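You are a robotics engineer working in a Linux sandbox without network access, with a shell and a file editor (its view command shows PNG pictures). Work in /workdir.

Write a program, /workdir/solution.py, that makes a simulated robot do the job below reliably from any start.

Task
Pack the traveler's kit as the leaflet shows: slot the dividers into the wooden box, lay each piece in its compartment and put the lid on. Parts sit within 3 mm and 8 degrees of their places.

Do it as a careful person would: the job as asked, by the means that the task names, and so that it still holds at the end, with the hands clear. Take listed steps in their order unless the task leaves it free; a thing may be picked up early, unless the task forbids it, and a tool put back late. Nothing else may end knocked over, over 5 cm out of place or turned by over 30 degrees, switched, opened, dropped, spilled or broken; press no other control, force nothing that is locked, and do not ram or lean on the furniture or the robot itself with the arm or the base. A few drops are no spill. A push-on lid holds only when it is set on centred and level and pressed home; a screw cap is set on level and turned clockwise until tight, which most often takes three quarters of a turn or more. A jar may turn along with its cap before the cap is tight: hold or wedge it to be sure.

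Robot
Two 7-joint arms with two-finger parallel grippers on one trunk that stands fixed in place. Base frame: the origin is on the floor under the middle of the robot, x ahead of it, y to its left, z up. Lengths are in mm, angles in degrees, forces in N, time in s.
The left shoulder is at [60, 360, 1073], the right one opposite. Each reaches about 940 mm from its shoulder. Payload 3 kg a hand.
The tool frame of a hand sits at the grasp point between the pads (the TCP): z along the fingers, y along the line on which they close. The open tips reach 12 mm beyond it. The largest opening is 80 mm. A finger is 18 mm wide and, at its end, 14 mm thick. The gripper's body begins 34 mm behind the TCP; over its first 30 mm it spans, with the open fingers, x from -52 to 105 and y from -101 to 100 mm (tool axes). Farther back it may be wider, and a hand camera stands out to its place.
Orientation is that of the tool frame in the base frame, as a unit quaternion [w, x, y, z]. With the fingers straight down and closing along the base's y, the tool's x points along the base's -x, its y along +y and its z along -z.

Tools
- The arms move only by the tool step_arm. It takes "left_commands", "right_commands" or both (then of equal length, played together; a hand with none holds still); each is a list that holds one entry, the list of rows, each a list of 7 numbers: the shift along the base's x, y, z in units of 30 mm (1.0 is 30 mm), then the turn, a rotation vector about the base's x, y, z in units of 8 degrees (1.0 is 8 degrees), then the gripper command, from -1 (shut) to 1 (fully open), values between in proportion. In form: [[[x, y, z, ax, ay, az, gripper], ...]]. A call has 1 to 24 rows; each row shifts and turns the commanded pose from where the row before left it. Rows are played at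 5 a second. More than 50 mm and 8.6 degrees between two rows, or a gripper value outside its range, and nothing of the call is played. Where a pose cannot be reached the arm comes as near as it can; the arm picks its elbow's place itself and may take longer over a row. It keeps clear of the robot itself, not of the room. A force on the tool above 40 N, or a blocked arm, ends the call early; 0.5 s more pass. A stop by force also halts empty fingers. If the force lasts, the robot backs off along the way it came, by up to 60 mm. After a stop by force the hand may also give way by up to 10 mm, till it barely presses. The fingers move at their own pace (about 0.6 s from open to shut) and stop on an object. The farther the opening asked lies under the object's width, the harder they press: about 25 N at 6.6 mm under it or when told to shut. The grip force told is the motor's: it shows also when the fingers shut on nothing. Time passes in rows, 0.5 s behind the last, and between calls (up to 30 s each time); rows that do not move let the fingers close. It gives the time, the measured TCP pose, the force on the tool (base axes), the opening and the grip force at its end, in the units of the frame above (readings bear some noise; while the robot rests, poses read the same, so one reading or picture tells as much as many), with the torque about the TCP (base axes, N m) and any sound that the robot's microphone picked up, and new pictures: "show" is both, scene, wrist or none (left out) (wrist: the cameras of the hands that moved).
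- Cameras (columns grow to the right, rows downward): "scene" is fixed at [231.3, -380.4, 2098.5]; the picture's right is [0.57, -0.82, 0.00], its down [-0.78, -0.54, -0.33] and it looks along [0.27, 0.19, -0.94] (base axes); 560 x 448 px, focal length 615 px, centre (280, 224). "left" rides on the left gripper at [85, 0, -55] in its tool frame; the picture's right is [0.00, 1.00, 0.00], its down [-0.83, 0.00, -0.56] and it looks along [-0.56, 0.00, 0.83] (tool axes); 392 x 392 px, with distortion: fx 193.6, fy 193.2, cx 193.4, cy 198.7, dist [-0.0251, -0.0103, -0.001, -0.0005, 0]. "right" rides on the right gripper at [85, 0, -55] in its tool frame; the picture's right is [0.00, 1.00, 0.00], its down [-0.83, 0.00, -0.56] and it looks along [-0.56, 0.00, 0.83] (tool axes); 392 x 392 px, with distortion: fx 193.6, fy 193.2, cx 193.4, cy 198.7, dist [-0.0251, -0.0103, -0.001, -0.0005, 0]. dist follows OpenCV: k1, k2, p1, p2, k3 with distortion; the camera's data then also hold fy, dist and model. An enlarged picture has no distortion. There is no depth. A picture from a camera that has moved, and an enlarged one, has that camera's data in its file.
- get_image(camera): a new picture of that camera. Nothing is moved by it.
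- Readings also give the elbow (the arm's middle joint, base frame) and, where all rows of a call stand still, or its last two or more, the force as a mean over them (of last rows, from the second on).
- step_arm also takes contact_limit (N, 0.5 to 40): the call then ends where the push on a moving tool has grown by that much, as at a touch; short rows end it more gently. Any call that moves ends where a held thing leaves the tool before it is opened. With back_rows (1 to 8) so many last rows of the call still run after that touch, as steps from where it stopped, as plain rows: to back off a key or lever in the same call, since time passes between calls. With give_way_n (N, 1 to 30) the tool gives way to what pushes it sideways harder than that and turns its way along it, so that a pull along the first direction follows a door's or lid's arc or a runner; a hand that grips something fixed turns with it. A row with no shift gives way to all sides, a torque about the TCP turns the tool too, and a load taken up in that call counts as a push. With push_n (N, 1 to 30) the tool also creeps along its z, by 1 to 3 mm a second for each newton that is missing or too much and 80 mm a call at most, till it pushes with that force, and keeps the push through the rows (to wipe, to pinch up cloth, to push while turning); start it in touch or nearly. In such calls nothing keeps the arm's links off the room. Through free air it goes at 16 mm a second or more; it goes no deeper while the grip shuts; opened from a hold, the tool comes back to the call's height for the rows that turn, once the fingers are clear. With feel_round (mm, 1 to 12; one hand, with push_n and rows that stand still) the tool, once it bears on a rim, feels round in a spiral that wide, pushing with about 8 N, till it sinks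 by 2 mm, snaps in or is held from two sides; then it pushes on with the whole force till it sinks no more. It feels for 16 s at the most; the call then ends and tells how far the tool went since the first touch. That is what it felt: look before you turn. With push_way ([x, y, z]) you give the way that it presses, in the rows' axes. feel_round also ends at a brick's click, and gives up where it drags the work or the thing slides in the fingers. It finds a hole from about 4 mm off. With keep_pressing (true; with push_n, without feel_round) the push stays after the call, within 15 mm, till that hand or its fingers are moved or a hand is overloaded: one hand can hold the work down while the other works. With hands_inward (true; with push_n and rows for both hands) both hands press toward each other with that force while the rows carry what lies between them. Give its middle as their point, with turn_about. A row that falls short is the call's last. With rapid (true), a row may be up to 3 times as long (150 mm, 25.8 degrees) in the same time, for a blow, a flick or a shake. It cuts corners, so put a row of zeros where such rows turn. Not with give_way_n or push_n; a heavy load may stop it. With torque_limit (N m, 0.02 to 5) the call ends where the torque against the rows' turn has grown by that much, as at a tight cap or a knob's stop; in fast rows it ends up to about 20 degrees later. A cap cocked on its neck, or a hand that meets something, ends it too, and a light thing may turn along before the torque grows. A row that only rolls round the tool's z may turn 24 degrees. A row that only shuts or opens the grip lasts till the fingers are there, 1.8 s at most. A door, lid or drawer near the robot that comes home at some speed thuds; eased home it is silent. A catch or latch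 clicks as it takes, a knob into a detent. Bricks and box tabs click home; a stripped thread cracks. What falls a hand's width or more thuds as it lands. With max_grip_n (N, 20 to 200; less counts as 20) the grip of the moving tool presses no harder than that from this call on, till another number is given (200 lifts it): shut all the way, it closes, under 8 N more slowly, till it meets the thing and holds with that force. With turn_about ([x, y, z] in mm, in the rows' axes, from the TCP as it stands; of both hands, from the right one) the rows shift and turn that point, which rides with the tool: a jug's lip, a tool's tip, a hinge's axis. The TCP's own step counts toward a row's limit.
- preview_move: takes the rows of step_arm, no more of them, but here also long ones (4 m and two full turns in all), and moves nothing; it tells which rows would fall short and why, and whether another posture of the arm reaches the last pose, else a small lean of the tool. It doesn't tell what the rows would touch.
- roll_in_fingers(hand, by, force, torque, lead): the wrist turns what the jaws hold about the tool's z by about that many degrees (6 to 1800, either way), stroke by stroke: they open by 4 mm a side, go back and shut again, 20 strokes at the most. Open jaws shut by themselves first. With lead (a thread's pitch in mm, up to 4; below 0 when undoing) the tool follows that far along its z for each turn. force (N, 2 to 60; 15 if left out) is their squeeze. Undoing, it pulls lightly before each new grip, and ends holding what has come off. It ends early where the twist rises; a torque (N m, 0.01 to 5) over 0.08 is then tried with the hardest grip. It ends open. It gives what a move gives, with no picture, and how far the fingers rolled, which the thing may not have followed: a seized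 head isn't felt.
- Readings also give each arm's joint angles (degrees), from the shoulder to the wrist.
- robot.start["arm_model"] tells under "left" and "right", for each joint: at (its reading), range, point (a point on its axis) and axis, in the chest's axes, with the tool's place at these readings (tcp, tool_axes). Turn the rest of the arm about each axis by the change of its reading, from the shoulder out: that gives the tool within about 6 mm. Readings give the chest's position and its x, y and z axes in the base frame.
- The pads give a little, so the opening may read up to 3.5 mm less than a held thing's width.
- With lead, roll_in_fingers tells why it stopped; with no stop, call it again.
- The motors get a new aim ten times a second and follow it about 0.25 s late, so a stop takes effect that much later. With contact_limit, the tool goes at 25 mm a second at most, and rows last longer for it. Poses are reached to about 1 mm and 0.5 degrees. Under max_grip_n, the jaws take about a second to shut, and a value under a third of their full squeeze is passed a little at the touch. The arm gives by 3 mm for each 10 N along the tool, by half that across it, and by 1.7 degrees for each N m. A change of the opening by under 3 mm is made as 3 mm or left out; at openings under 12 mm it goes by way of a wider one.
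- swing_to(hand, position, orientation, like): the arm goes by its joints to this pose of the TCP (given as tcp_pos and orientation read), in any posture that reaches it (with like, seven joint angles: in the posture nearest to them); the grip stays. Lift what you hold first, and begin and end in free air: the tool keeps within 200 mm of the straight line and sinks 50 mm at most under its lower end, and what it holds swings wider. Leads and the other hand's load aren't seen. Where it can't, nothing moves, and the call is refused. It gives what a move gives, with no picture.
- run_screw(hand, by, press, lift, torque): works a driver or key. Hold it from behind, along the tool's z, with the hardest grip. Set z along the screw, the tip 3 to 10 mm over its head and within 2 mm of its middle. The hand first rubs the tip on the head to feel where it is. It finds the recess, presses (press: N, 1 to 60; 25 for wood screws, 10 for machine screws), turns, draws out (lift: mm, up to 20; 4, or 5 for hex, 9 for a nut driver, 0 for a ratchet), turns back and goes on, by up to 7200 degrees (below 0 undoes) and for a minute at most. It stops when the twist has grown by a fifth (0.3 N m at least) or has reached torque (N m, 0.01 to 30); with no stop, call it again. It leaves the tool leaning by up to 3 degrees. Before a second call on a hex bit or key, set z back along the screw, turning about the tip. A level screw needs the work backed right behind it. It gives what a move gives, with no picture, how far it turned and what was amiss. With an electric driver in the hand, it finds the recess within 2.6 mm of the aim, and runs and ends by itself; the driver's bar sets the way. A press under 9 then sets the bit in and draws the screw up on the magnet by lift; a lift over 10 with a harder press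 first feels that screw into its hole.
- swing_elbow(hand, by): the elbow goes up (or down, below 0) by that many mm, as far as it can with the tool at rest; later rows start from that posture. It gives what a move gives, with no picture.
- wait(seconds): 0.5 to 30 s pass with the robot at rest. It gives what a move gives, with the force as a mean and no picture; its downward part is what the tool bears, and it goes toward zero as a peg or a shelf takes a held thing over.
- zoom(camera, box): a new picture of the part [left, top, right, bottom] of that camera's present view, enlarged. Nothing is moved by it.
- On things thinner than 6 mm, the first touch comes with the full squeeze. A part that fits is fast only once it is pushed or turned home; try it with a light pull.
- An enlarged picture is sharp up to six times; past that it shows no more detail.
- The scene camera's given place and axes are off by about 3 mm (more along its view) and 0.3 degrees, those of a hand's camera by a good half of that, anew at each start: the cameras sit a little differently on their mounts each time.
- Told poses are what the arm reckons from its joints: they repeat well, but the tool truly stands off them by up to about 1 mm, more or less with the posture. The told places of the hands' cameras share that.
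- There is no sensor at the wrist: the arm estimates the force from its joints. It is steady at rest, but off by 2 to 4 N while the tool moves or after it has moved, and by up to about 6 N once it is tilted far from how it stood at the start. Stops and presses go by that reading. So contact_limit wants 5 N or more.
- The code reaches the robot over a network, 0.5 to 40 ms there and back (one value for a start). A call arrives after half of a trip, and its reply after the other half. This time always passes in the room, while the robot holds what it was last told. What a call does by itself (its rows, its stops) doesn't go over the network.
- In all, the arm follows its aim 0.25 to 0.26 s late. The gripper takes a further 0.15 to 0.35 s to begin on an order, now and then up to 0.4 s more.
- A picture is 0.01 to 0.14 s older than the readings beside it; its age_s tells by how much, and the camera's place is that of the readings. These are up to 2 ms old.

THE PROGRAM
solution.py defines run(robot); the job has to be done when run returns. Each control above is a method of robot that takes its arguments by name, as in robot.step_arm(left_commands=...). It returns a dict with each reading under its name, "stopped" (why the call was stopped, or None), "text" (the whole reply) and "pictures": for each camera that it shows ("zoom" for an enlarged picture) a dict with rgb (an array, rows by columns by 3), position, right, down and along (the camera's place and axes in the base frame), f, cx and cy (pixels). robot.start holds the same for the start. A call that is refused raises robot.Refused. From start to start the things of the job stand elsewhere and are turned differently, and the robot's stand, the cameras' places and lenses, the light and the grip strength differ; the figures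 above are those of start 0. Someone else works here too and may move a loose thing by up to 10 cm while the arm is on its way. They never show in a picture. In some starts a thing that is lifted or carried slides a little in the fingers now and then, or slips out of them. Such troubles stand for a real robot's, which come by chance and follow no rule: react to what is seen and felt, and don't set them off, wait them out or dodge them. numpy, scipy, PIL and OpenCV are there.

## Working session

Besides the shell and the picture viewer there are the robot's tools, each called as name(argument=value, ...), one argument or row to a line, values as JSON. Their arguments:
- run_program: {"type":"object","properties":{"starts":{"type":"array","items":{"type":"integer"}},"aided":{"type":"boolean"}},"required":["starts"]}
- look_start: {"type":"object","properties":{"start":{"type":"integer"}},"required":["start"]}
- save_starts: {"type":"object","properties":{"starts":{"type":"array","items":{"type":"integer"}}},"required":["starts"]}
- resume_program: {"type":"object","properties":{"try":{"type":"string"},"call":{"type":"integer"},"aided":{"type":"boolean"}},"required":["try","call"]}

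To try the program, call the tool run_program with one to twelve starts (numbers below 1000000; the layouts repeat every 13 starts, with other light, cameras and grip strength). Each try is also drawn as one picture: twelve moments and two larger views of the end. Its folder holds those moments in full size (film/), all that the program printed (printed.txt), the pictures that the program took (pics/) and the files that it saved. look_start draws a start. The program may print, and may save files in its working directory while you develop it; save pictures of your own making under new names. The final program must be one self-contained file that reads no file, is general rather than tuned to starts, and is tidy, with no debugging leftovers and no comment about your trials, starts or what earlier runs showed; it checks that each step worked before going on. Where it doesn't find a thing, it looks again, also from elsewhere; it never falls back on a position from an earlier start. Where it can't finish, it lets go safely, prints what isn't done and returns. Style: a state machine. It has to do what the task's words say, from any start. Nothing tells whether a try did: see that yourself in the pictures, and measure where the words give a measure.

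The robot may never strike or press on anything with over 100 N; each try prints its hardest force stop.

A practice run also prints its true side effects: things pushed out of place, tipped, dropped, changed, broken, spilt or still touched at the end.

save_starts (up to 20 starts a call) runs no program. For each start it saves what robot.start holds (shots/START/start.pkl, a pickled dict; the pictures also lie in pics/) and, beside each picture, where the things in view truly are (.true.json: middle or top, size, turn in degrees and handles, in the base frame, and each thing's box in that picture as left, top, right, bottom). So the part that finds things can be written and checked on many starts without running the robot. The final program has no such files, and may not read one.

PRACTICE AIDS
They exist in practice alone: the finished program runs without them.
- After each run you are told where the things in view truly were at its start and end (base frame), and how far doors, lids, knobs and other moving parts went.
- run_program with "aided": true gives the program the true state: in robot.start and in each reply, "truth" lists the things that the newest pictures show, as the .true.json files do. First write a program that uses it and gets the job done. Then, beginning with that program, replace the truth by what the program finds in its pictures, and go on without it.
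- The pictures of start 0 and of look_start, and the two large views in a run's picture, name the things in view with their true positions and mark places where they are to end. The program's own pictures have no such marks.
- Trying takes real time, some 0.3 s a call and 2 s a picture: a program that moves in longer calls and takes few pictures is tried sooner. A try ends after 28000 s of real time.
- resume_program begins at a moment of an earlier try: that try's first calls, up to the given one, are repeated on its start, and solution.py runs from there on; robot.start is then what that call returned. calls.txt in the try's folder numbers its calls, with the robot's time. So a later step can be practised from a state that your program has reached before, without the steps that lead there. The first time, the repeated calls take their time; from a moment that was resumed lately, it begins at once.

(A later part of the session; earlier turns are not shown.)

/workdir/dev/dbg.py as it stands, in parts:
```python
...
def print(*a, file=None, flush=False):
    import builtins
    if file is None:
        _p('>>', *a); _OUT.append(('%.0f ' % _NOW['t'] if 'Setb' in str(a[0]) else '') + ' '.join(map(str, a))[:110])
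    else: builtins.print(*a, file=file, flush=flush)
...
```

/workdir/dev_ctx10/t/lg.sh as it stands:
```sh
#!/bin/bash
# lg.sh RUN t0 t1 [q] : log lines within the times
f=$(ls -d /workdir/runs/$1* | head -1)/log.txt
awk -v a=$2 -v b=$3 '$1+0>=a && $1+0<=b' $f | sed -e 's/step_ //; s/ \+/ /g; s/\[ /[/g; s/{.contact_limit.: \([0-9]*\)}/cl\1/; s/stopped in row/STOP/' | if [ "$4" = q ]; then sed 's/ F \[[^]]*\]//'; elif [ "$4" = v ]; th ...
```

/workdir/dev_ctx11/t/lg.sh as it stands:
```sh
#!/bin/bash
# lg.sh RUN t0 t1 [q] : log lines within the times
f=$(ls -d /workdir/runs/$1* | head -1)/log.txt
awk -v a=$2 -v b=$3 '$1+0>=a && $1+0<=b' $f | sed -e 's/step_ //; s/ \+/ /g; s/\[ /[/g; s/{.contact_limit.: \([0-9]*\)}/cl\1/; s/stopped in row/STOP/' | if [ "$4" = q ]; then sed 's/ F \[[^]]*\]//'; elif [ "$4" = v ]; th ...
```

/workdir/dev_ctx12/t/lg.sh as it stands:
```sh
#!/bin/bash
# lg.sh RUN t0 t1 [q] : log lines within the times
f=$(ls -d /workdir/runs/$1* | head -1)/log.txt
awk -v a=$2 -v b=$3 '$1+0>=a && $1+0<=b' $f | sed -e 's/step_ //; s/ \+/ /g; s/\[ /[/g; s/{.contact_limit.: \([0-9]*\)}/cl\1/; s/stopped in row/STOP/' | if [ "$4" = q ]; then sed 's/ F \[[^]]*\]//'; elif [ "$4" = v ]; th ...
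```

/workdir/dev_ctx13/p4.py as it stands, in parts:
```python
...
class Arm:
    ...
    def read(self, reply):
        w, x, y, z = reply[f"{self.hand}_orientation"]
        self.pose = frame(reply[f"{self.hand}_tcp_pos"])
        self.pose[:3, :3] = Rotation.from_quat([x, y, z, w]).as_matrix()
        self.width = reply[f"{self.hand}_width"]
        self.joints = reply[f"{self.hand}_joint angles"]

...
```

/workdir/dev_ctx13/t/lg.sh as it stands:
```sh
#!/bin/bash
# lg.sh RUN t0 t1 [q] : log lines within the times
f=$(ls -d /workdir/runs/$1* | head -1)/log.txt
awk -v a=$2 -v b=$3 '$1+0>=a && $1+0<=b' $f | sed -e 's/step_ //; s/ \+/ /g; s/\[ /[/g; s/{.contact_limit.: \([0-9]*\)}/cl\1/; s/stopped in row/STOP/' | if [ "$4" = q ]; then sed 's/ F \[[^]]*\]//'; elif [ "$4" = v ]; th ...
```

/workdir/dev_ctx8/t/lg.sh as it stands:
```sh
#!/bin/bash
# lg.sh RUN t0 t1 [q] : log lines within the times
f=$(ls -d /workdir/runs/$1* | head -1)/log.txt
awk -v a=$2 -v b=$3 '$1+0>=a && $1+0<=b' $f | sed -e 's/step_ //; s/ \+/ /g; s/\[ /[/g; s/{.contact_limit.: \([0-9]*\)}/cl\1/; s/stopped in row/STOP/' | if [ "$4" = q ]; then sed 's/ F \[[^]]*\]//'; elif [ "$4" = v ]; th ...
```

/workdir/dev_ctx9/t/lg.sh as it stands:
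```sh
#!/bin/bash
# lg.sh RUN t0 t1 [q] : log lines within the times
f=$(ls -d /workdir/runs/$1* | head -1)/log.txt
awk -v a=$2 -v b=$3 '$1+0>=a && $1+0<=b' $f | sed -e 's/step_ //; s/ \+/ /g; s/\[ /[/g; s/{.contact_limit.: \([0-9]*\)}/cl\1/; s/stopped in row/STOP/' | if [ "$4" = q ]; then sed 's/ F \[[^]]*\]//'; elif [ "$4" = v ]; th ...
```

```bash
cd /workdir && W=170 dev/t/lg.sh 063_start213 238 950 v | cut -c1-150 | grep -v "v\[[0-9]*, [0-9]*, [0-9]*\]" | grep -v " box v" | grep -v "slip xyz\|>>"| head -70
```

```text
 240.7 SETBACK the held thing slipped out of the fingers
 240.7 STATE recover first short divider
 244.8 STATE survey first short divider
 258.9 dividers {'first': [690.0, 125.0, 102.0], 'secon': [654.0, 106.0, 102.0]}
 270.8 rummage81 first short divider v[35, 36] q0.41 [752.5 -132.2 770. ] 20.0/7.4 moved [-27.5 -23.2 30. ] -3.7 err [4.2 -35.8 13.9] 158.0 tilt 104
 270.8 rummage82 first short divider v[35, 36] q0.81 [722.8 -103.4 765.4] 41.8/88.0 moved [-43.2 15.1 25.4] 18.1 err [-16.8 -14.6 -1.9] 179.8 tilt 104
 286.6 rummage83 first short divider v[37, 38] q0.49 [776. -96.3 739.5] -142.6/5.3 moved [-23.2 7.8 -0.5] -4.4 err [28.2 0.1 -16.5] -4.6 tilt 104
 286.6 rummage84 first short divider v[37, 38] q0.87 [753.5 -105.9 769.8] -138.2/75.1 moved [-0.1 -0. 29.8] -0.1 err [0. -0.5 -0. ] -0.2 tilt 104
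 286.6 STATE choose first short divider
 303.6 fit85 first short divider v[39] q0.94 [753.8 -105.8 769.9] -138.2/75.1 moved [-0.3 0. -0.1] -0.0 err [0.3 -0.4 0.1] -0.2 tilt 104
 303.6 STATE plan_packing first short divider
 303.6 STATE plan_clearing first short divider
 303.6 STATE choose first short divider
 306.8 sign first short divider 0.0
 306.8 ident86 first short divider v[40] q0.90 [654.7 106.7 744. ] 102.0/0.0 moved [0.8 -1. 0. ] 0.2 err [0.7 -0.3 0. ] -180.0 tilt 0
 306.8 STATE plan_packing first short divider
 306.8 STATE fetch first short divider
 312.9 fit87 first short divider v[41] q0.94 [654.7 106.7 744. ] 102.1/0.0 moved [-0. 0.1 0. ] 0.0 err [0.7 -0.3 0. ] -179.9 tilt 0
 318.0 STATE level first short divider
 332.5 STATE slot first short divider
 337.5 held91 first short divider v[43] q0.98 [772.3 -98.6 807.1] 23.5/0.5 moved [-0.4 -0.2 0.3] 0.1 err [0.3 -0.6 0.1] -179.5 tilt 0
 337.5 held92 first short divider v[44] q0.93 [772.3 -98.7 807.5] 23.5/0.7 moved [-0.2 -0.3 0.7] 0.1 err [0.4 -0.6 0.5] -179.5 tilt 0
 365.8 STATE level first short divider
 376.1 STATE slot first short divider
 381.1 held117 first short divider v[53] q0.98 [774.4 -97.6 807.6] 23.7/0.3 moved [0.1 -0.1 0.3] 0.1 err [0.5 -0.6 0.6] 179.7 tilt 0
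 381.1 held118 first short divider v[54] q0.86 [774.3 -97.8 808.2] 23.6/0.7 moved [-0.3 -0.2 0.8] 0.1 err [0.4 -0.7 1.2] 179.6 tilt 0
 410.2 STATE level first short divider
 420.6 STATE slot first short divider
 424.8 held143 first short divider v[63] q0.93 [775.2 -98.8 806.5] 23.3/0.1 moved [-0.2 -0.2 -0.1] 0.1 err [0.2 -0.8 0.5] -179.7 tilt 0
 424.8 held144 first short divider v[64] q0.86 [775. -98.9 807.1] 23.2/0.5 moved [-0.2 -0.2 0.5] 0.1 err [0.1 -0.9 1.1] -179.8 tilt 0
 455.2 STATE level first short divider
 465.7 STATE slot first short divider
 470.6 held169 first short divider v[73] q0.96 [777. -98.2 803.8] 23.0/3.2 moved [0.9 -0.3 -3.6] 0.0 err [0.4 -0.4 -0.2] 180.0 tilt 4
 470.6 held170 first short divider v[74] q0.94 [777. -98.2 804. ] 23.0/3.2 moved [1.1 -0.3 -3.5] 0.0 err [0.4 -0.4 -0.1] 180.0 tilt 4
 470.6 STATE level first short divider
 479.9 STATE slot first short divider
 485.8 held174 first short divider v[76] q0.95 [776. -98. 807.2] 22.8/0.4 moved [-0.2 -0.1 0.1] 0.1 err [0.1 0.1 0.2] 179.8 tilt 0
 485.8 held175 first short divider v[77] q1.00 [776.2 -97.9 807.6] 22.8/0.7 moved [0.2 -0.1 0.4] 0.0 err [0.4 0.1 0.6] 179.8 tilt 0
 516.0 STATE level first short divider
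 526.2 STATE slot first short divider
 531.1 held200 first short divider v[86] q0.95 [775.3 -99. 807.9] 22.9/0.7 moved [-0.6 -0.3 0.4] 0.0 err [0.4 -1. -0.1] 179.9 tilt 1
 531.1 held201 first short divider v[87] q0.00 [776.2 -98.6 808.2] 22.9/0.8 moved [0.7 -0.3 0.7] 0.1 err [1.3 -0.6 0.2] 179.9 tilt 1
 561.0 STATE level first short divider
 571.4 STATE slot first short divider
 576.3 held226 first short divider v[96] q0.95 [774.8 -98.4 806.6] 22.3/0.3 moved [-0.7 -0.3 0.1] 0.1 err [-0.2 -0.4 0.6] -179.7 tilt 0
 576.3 held227 first short divider v[97] q0.86 [774.6 -98.5 807.1] 22.3/0.6 moved [-0.3 -0.3 0.6] 0.1 err [-0.3 -0.5 1.1] -179.7 tilt 0
 604.1 STATE choose first short divider
 608.8 fit243 first short divider v[103] q0.94 [755.2 -104.6 745. ] -4.2/0.0 moved [-0. 1.2 0. ] -0.8 err [2.2 1.4 -16. ] 179.8 tilt 5
 608.8 STATE plan_packing first short divider
 608.8 STATE plan_clearing first short divider
 608.8 SETBACK no way to the first short divider was found
 608.8 STATE recover first short divider
 610.3 STATE survey first short divider
 624.9 dividers {'secon': [656.0, 136.0, -168.0]}
 638.1 rummage256 first short divider v[107, 108] q0.72 [745.4 -102.9 751.2] -3.8/4.4 moved [-10.8 1.5 11.2] -0.3 err [-6.8 3. -9.8] -179.8 tilt 5
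 638.1 rummage257 first short divider v[107, 108] q0.91 [746. -94.2 764.9] -134.0/89.6 moved [-10.7 10.3 24.9] -130.5 err [0.1 -0.5 -0.1] -0.0 tilt 90
 654.1 rummage258 first short divider v[109, 110] q0.45 [747.7 -98. 761. ] -134.0/16.4 moved [1.5 3.8 21. ] -0.0 err [-7.5 5.8 -0.4] 50.0 tilt 5
 654.1 rummage259 first short divider v[109, 110] q0.83 [745.7 -94.2 765.4] 45.9/88.9 moved [0.3 -0.2 25.4] 180.0 err [-0.3 -0.6 0.6] 179.9 tilt 90
 669.6 rummage260 second short divider v[111, 112] q0.42 [752.8 -128.8 767.2] 24.8/9.6 moved [-25.9 -20.1 27.2] 1.1 err [-1.9 -23.5 6.1] -151.2 tilt 5
 669.6 rummage261 second short divider v[111, 112] q0.56 [768.6 -84.6 767.8] -3.3/72.3 moved [6.3 13.9 27.8] -26.9 err [15.1 10.9 -0.9] -179.3 tilt 5
 687.0 rummage262 second short divider v[113, 114] q0.78 [746.2 -108.2 765. ] -3.5/5.5 moved [-23.4 8.5 25. ] -12.8 err [-5.7 -2.2 4. ] -179.5 tilt 5
 687.0 rummage263 second short divider v[113, 114] q0.73 [745. -129.6 781.4] -3.5/88.7 moved [-28. -12.5 41.4] -12.8 err [-7.3 -12.7 9.6] -179.5 tilt 
 687.0 STATE choose first short divider
 704.2 fit264 first short divider v[115] q0.94 [746.2 -94. 765.6] 46.0/88.9 moved [0.6 0. -0.2] 0.0 err [0.2 -0.4 0.8] 180.0 tilt 90
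 704.2 STATE plan_packing first short divider
 704.2 STATE plan_clearing first short divider
 704.2 STATE choose first short divider
 706.1 fit265 first short divider v[116] q0.91 [746.4 -106.2 765. ] -3.5/5.5 moved [0. 1.9 0. ] 0.1 err [-5.6 -0.3 4. ] -179.5 tilt 5
 706.1 STATE plan_packing first short divider
 706.1 STATE fetch first short divider
```

```bash
cd /workdir && W=170 dev/t/lg.sh 063_start312 110 620 v | cut -c1-150 | grep -v "v\[[0-9]*, [0-9]*, [0-9]*\]" | grep -v " box v" | grep -v "slip xyz\|>>"| head -80
```

```text
 111.5 held34 long divider v[12] q1.00 [746.3 -103. 807.1] -109.2/0.5 moved [0. 0. 0.5] -0.0 err [0.3 0. 0.1] -0.2 tilt 0
 111.5 held35 long divider v[13] q1.00 [746.3 -103. 806.9] -109.2/0.5 moved [0.3 0. 0.3] -0.0 err [0.3 0. -0.1] -0.2 tilt 0
 111.5 INJECT ['long divider', 'slot', -1]
 115.4 SETBACK the held thing slipped out of the fingers
 115.4 STATE recover long divider
 119.6 STATE survey long divider
 133.2 dividers {'first': [634.0, 157.0, 81.0], 'secon': [602.0, 163.0, 80.0]}
 143.6 rummage52 long divider v[18, 19] q0.60 [733.9 -128.4 731.2] -110.2/2.6 moved [10.9 -3.1 -8.8] -1.0 err [-5.9 -8.9 -13.8] -1.2 tilt 0
 143.6 rummage53 long divider v[18, 19] q0.76 [762.4 -126.1 771.6] -109.2/72.9 moved [-0.6 23. 31.6] -0.0 err [12.5 -3.7 12.4] -0.2 tilt 0
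 164.9 rummage54 long divider v[20, 21] q0.99 [739.9 -119.7 745. ] -109.3/0.1 moved [-10.2 2.5 5. ] 0.9 err [-0.1 -0.7 0. ] -0.3 tilt 0
 164.9 rummage55 long divider v[20, 21] q0.63 [737.5 -122.5 744.2] -109.3/64.1 moved [-6.8 1.3 4.2] 1.0 err [6.9 -6.8 -7. ] -0.3 tilt 0
 184.8 fit56 long divider v[22] q0.96 [739.7 -119.7 745. ] -109.3/0.1 moved [-0. -0.1 -0. ] -0.0 err [-0.3 -0.7 0. ] -0.3 tilt 0
 184.8 STATE choose long divider
 187.1 fit57 long divider v[23] q0.96 [739.7 -119.7 745. ] -109.3/0.1 moved [-0. 0. -0.] -0.0 err [-0.3 -0.7 0. ] -0.3 tilt 0
 187.1 STATE plan_packing long divider
 187.1 STATE fetch long divider
 192.7 fit58 long divider v[24] q1.00 [740. -119.8 745. ] -109.3/0.1 moved [0. 0.3 -0. ] 0.0 err [0. -0.8 0. ] -0.3 tilt 0
 199.1 STATE level long divider
 208.6 STATE slot long divider
 211.8 held65 long divider v[27] q1.00 [746.8 -103.1 807.6] -109.0/0.5 moved [-0. 0.1 0.6] -0.1 err [-0.2 -0. 0.6] -0.0 tilt 0
 211.8 held66 long divider v[28] q1.00 [746.6 -103.3 807.2] -109.0/0.6 moved [0.5 -0. 0.2] -0.0 err [-0.4 -0.1 0.2] -0.0 tilt 0
 225.2 STATE choose long divider
 225.2 STATE verify long divider
 231.3 fit76 long divider v[32] q0.97 [739.7 -124.1 745.6] -89.2/0.0 moved [0. 0.5 0. ] -0.1 err [-0.3 -1.1 0.6] -0.2 tilt 0
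 231.3 off long divider [0. 0.5 0. ] -0.1 lean 0.0
 231.3 STATE choose long divider
 235.2 sign first short divider 0.0
 235.2 ident77 first short divider v[33] q0.97 [634.3 157.7 744. ] 80.6/0.0 moved [0.3 -0.6 0. ] -0.2 err [0.3 -0.3 0. ] 179.6 tilt 0
 235.2 STATE plan_packing first short divider
 235.2 STATE fetch first short divider
 240.3 fit78 first short divider v[34] q1.00 [634.2 157.7 744. ] 80.6/0.0 moved [0. 0.1 0. ] 0.0 err [0.2 -0.3 0. ] 179.6 tilt 0
 245.6 STATE level first short divider
 257.6 STATE slot first short divider
 261.9 held79 first short divider v[35] q0.98 [758. -69.3 808. ] 26.7/0.5 moved [-0. -0. 1.] -0.0 err [0.1 -0.3 1. ] 179.7 tilt 0
 261.9 held80 first short divider v[36] q1.00 [758. -69.3 807.7] 26.7/0.5 moved [-0.2 -0. 0.7] -0.0 err [0.1 -0.2 0.7] 179.7 tilt 0
 261.9 INJECT ['first short divider', 'slot', 0]
 265.8 SETBACK the held thing slipped out of the fingers
 265.8 STATE recover first short divider
 270.0 STATE survey first short divider
 284.8 dividers {'secon': [601.0, 163.0, 80.0]}
 296.2 rummage95 first short divider v[41, 42] q0.57 [757. -76.5 745.6] 11.9/0.1 moved [17. -5.9 5.6] -15.2 err [18. 2.5 0.6] -178.1 tilt 0
 296.2 rummage96 first short divider v[41, 42] q0.67 [741.8 -58.2 769.8] 9.5/78.8 moved [11.8 17.3 29.8] -17.7 err [4.6 10.1 11.7] 179.5 tilt 0
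 313.3 rummage97 first short divider v[43, 44] q0.63 [745.9 -75.7 746.1] 9.5/6.0 moved [-10.7 3.1 6.1] -2.4 err [7.1 2.2 1. ] 179.5 tilt 0
 313.3 rummage98 first short divider v[43, 44] q0.66 [739.8 -79.7 771.2] -170.5/78.6 moved [-17.6 0.4 31.2] 177.6 err [2.5 -11.4 17.4] -0.5 tilt 0
 313.3 STATE choose first short divider
 328.9 fit99 first short divider v[45] q0.99 [745.9 -75.8 746. ] 9.5/6.0 moved [0. -0.2 0. ] -0.0 err [7.1 2. 1. ] 179.5 tilt 0
 328.9 STATE plan_packing first short divider
 328.9 STATE fetch first short divider
 332.3 fit100 first short divider v[46] q0.98 [746. -76. 746.] 9.5/6.0 moved [0. -0.2 0. ] 0.0 err [7.2 1.8 1. ] 179.5 tilt 0
 341.8 SETBACK the first short divider is wedged in the box
 341.8 STATE recover first short divider
 344.6 STATE survey first short divider
 358.3 dividers {'secon': [601.0, 163.0, 80.0]}
 369.4 rummage115 first short divider v[51, 52] q0.80 [753.7 -76.2 746.2] 9.5/0.4 moved [8. -1.5 6.2] -0.1 err [14.8 1.9 1.2] 179.5 tilt 0
 369.4 rummage116 first short divider v[51, 52] q0.69 [734.2 -81.2 766.9] -170.6/85.3 moved [-12.1 -3.1 26.9] 179.7 err [-3. -14. 11.8] -0.6 tilt 0
 385.7 rummage117 first short divider v[53, 54] q0.94 [742.1 -77.7 745.5] 9.4/1.7 moved [-11.7 0.4 5.5] -0.1 err [3.1 0. 0.4] 179.4 tilt 0
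 385.7 rummage118 first short divider v[53, 54] q0.69 [740.4 -101.1 775.2] 9.4/78.0 moved [-17.2 -22.5 35.2] -0.1 err [-0.3 -12.5 16.9] 179.4 tilt 0
 385.7 STATE choose first short divider
 400.3 fit119 first short divider v[55] q0.98 [742.1 -77.6 745.5] 9.5/1.7 moved [0. 0.1 0. ] 0.0 err [3.1 0.1 0.4] 179.5 tilt 0
 400.3 STATE plan_packing first short divider
 400.3 STATE fetch first short divider
 403.7 fit120 first short divider v[56] q0.98 [742. -77.5 745.5] 9.5/1.7 moved [0. 0.1 0. ] -0.0 err [3.1 0.2 0.5] 179.5 tilt 0
 410.1 STATE level first short divider
 421.0 STATE slot first short divider
 426.0 held127 first short divider v[59] q0.98 [755.4 -70.9 808.3] 26.9/1.0 moved [-3.2 -0.1 1.5] -0.0 err [0.6 -0.8 1.3] 179.9 tilt 0
 426.0 held128 first short divider v[60] q1.00 [755.5 -70.9 807.9] 26.9/1.0 moved [-0.4 -0.1 1.1] -0.0 err [0.6 -0.8 0.9] 179.9 tilt 0
 440.5 STATE choose first short divider
 440.5 STATE verify first short divider
 445.6 fit138 first short divider v[64] q0.83 [739. -78.6 745. ] 0.8/0.0 moved [0. -0.4 0. ] -0.1 err [-0. -0.6 0. ] 179.8 tilt 0
 445.6 off first short divider [0. -0.4 0. ] -0.1 lean 0.0
 445.6 STATE choose first short divider
 449.3 sign second short divider 0.0
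 449.3 ident139 second short divider v[65] q0.86 [600.8 163.1 744. ] 80.6/0.0 moved [0.1 0.3 0. ] 0.1 err [-0.2 -0.9 0. ] 179.6 tilt 0
 449.3 STATE plan_packing second short divider
 449.3 STATE fetch second short divider
 454.4 fit140 second short divider v[66] q1.00 [600.6 163.2 744. ] 80.6/0.0 moved [0. 0.2 0. ] -0.0 err [-0.4 -0.8 0. ] 179.6 tilt 0
 459.8 STATE level second short divider
 472.0 STATE slot second short divider
 475.7 held141 second short divider v[67] q0.98 [759.6 -137.7 807.7] 26.6/0.9 moved [0.2 0. 1.3] -0.1 err [-0.3 -0.7 1.7] 179.6 tilt 0
 475.7 held142 second short divider v[68] q1.00 [759.5 -137.7 807.3] 26.7/0.9 moved [-0.3 0. 0.9] -0.0 err [-0.3 -0.7 1.3] 179.7 tilt 0
```

```bash
cd /workdir && python3 - <<'EOF'
import glob,re,collections
n=0;C=collections.Counter();tot=collections.Counter()
for f in sorted(glob.glob('runs/*/log.txt')):
    L=open(f).read().split('\n')
    st=None;inj=-99;last=None
    for l in L:
        m=re.match(r'\s*([\d.]+) (.*)',l)
        if not m: continue
        t=float(m[1]);s=m[2]
        if s.startswith('STATE'):
            w=s.split(None,2); st=(w[1],w[2] if len(w)>2 else '')
            if w[1]=='fetch': tot[st[1]]+=1
            ts=t
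        if s.startswith('INJECT'): inj=t
        if s.startswith('SETBACK') and 'slipped' in s and t-inj>8:
            print(f.split('/')[1],t,st,round(t-ts,1)); C[st]+=1
print(C);print(tot)
EOF
```

```text
026_start40 545.6 ('lay', 'manila tags') 1.2
028_start43 80.1 ('slot', 'long divider') 12.6
028_start43 675.1 ('fit_lid', 'lid') 1.3
028_start45 663.4 ('lay', 'red tape') 1.9
028_start47 555.7 ('stage', 'red tape') 3.1
029_start42 256.0 ('stage', 'bee tin') 2.4
031_start60 380.3 ('lay', 'teal tape') 1.2
031_start60 434.7 ('lay', 'teal tape') 11.5
031_start62 588.2 ('stage', 'manila tags') 3.6
031_start63 211.3 ('level', 'second short divider') 1.1
031_start63 856.2 ('fit_lid', 'lid') 1.1
031_start64 260.2 ('stage', 'bee tin') 2.4
031_start65 256.7 ('lay', 'bee tin') 1.2
031_start65 630.3 ('lay', 'red tape') 5.5
032_start68 555.1 ('lay', 'manila tags') 1.3
032_start72 551.2 ('stage', 'teal tape') 2.2
037_start79 160.3 ('level', 'first short divider') 2.3
037_start92 211.8 ('level', 'second short divider') 2.4
039_start118 129.7 ('slot', 'long divider') 8.1
039_start118 407.3 ('fetch', 'tree tin') 16.7
041_start79 649.9 ('stage', 'teal tape') 1.8
042_start132 242.4 ('put_back', 'first short divider') 3.1
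046_start133 236.1 ('slot', 'long divider') 14.4
048_start137 110.3 ('level', 'long divider') 1.1
048_start137 262.8 ('hand_over', 'long divider') 6.0
049_start141 107.6 ('level', 'long divider') 1.2
054_start180 116.2 ('level', 'long divider') 6.6
054_start180 769.0 ('lay', 'stamp box') 3.1
054_start180 1115.0 ('fit_lid', 'lid') 3.9
054_start45 682.7 ('lay', 'pink tickets') 2.6
054_start72 451.1 ('stage', 'bee tin') 18.5
054_start72 700.8 ('lay', 'stamp box') 1.4
054_start72 753.9 ('lay', 'stamp box') 2.4
061_start144 213.3 ('level', 'second short divider') 2.4
061_start144 874.0 ('fit_lid', 'lid') 1.4
061_start149 446.8 ('lay', 'teal tape') 3.3
061_start213 99.3 ('slot', 'long divider') 14.0
061_start213 726.9 ('stage', 'tree tin') 7.0
061_start301 78.1 ('stage', 'bee tin') 1.2
061_start302 112.7 ('slot', 'long divider') 2.9
061_start302 677.2 ('lay', 'manila tags') 1.3
062_start144 353.9 ('put_back', 'tree tin') 6.0
062_start213 624.5 ('lay', 'manila tags') 1.3
063_start310 413.2 ('level', 'second short divider') 1.2
Counter({('slot', 'long divider'): 5, ('lay', 'manila tags'): 4, ('fit_lid', 'lid'): 4, ('stage', 'bee tin'): 4, ('level', 'second short divider'): 4, ('lay', 'teal tape'): 3, ('level', 'long divider'): 3, ('lay', 'stamp box'): 3, ('lay', 'red tape'): 2, ('stage', 'teal tape'): 2, ('stage', 'red tape'): 1, ('stage', 'manila tags'): 1, ('lay', 'bee tin'): 1, ('level', 'first short divider'): 1, ('fetch', 'tree tin'): 1, ('put_back', 'first short divider'): 1, ('hand_over', 'long divider'): 1, ('lay', 'pink tickets'): 1, ('stage', 'tree tin'): 1, ('put_back', 'tree tin'): 1})
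Counter({'bee tin': 237, 'long divider': 227, 'first short divider': 167, 'stamp box': 167, 'second short divider': 157, 'manila tags': 149, 'tree tin': 148, 'teal tape': 146, 'red tape': 142, 'lid': 126, 'key': 113, 'pink tickets': 111})
```

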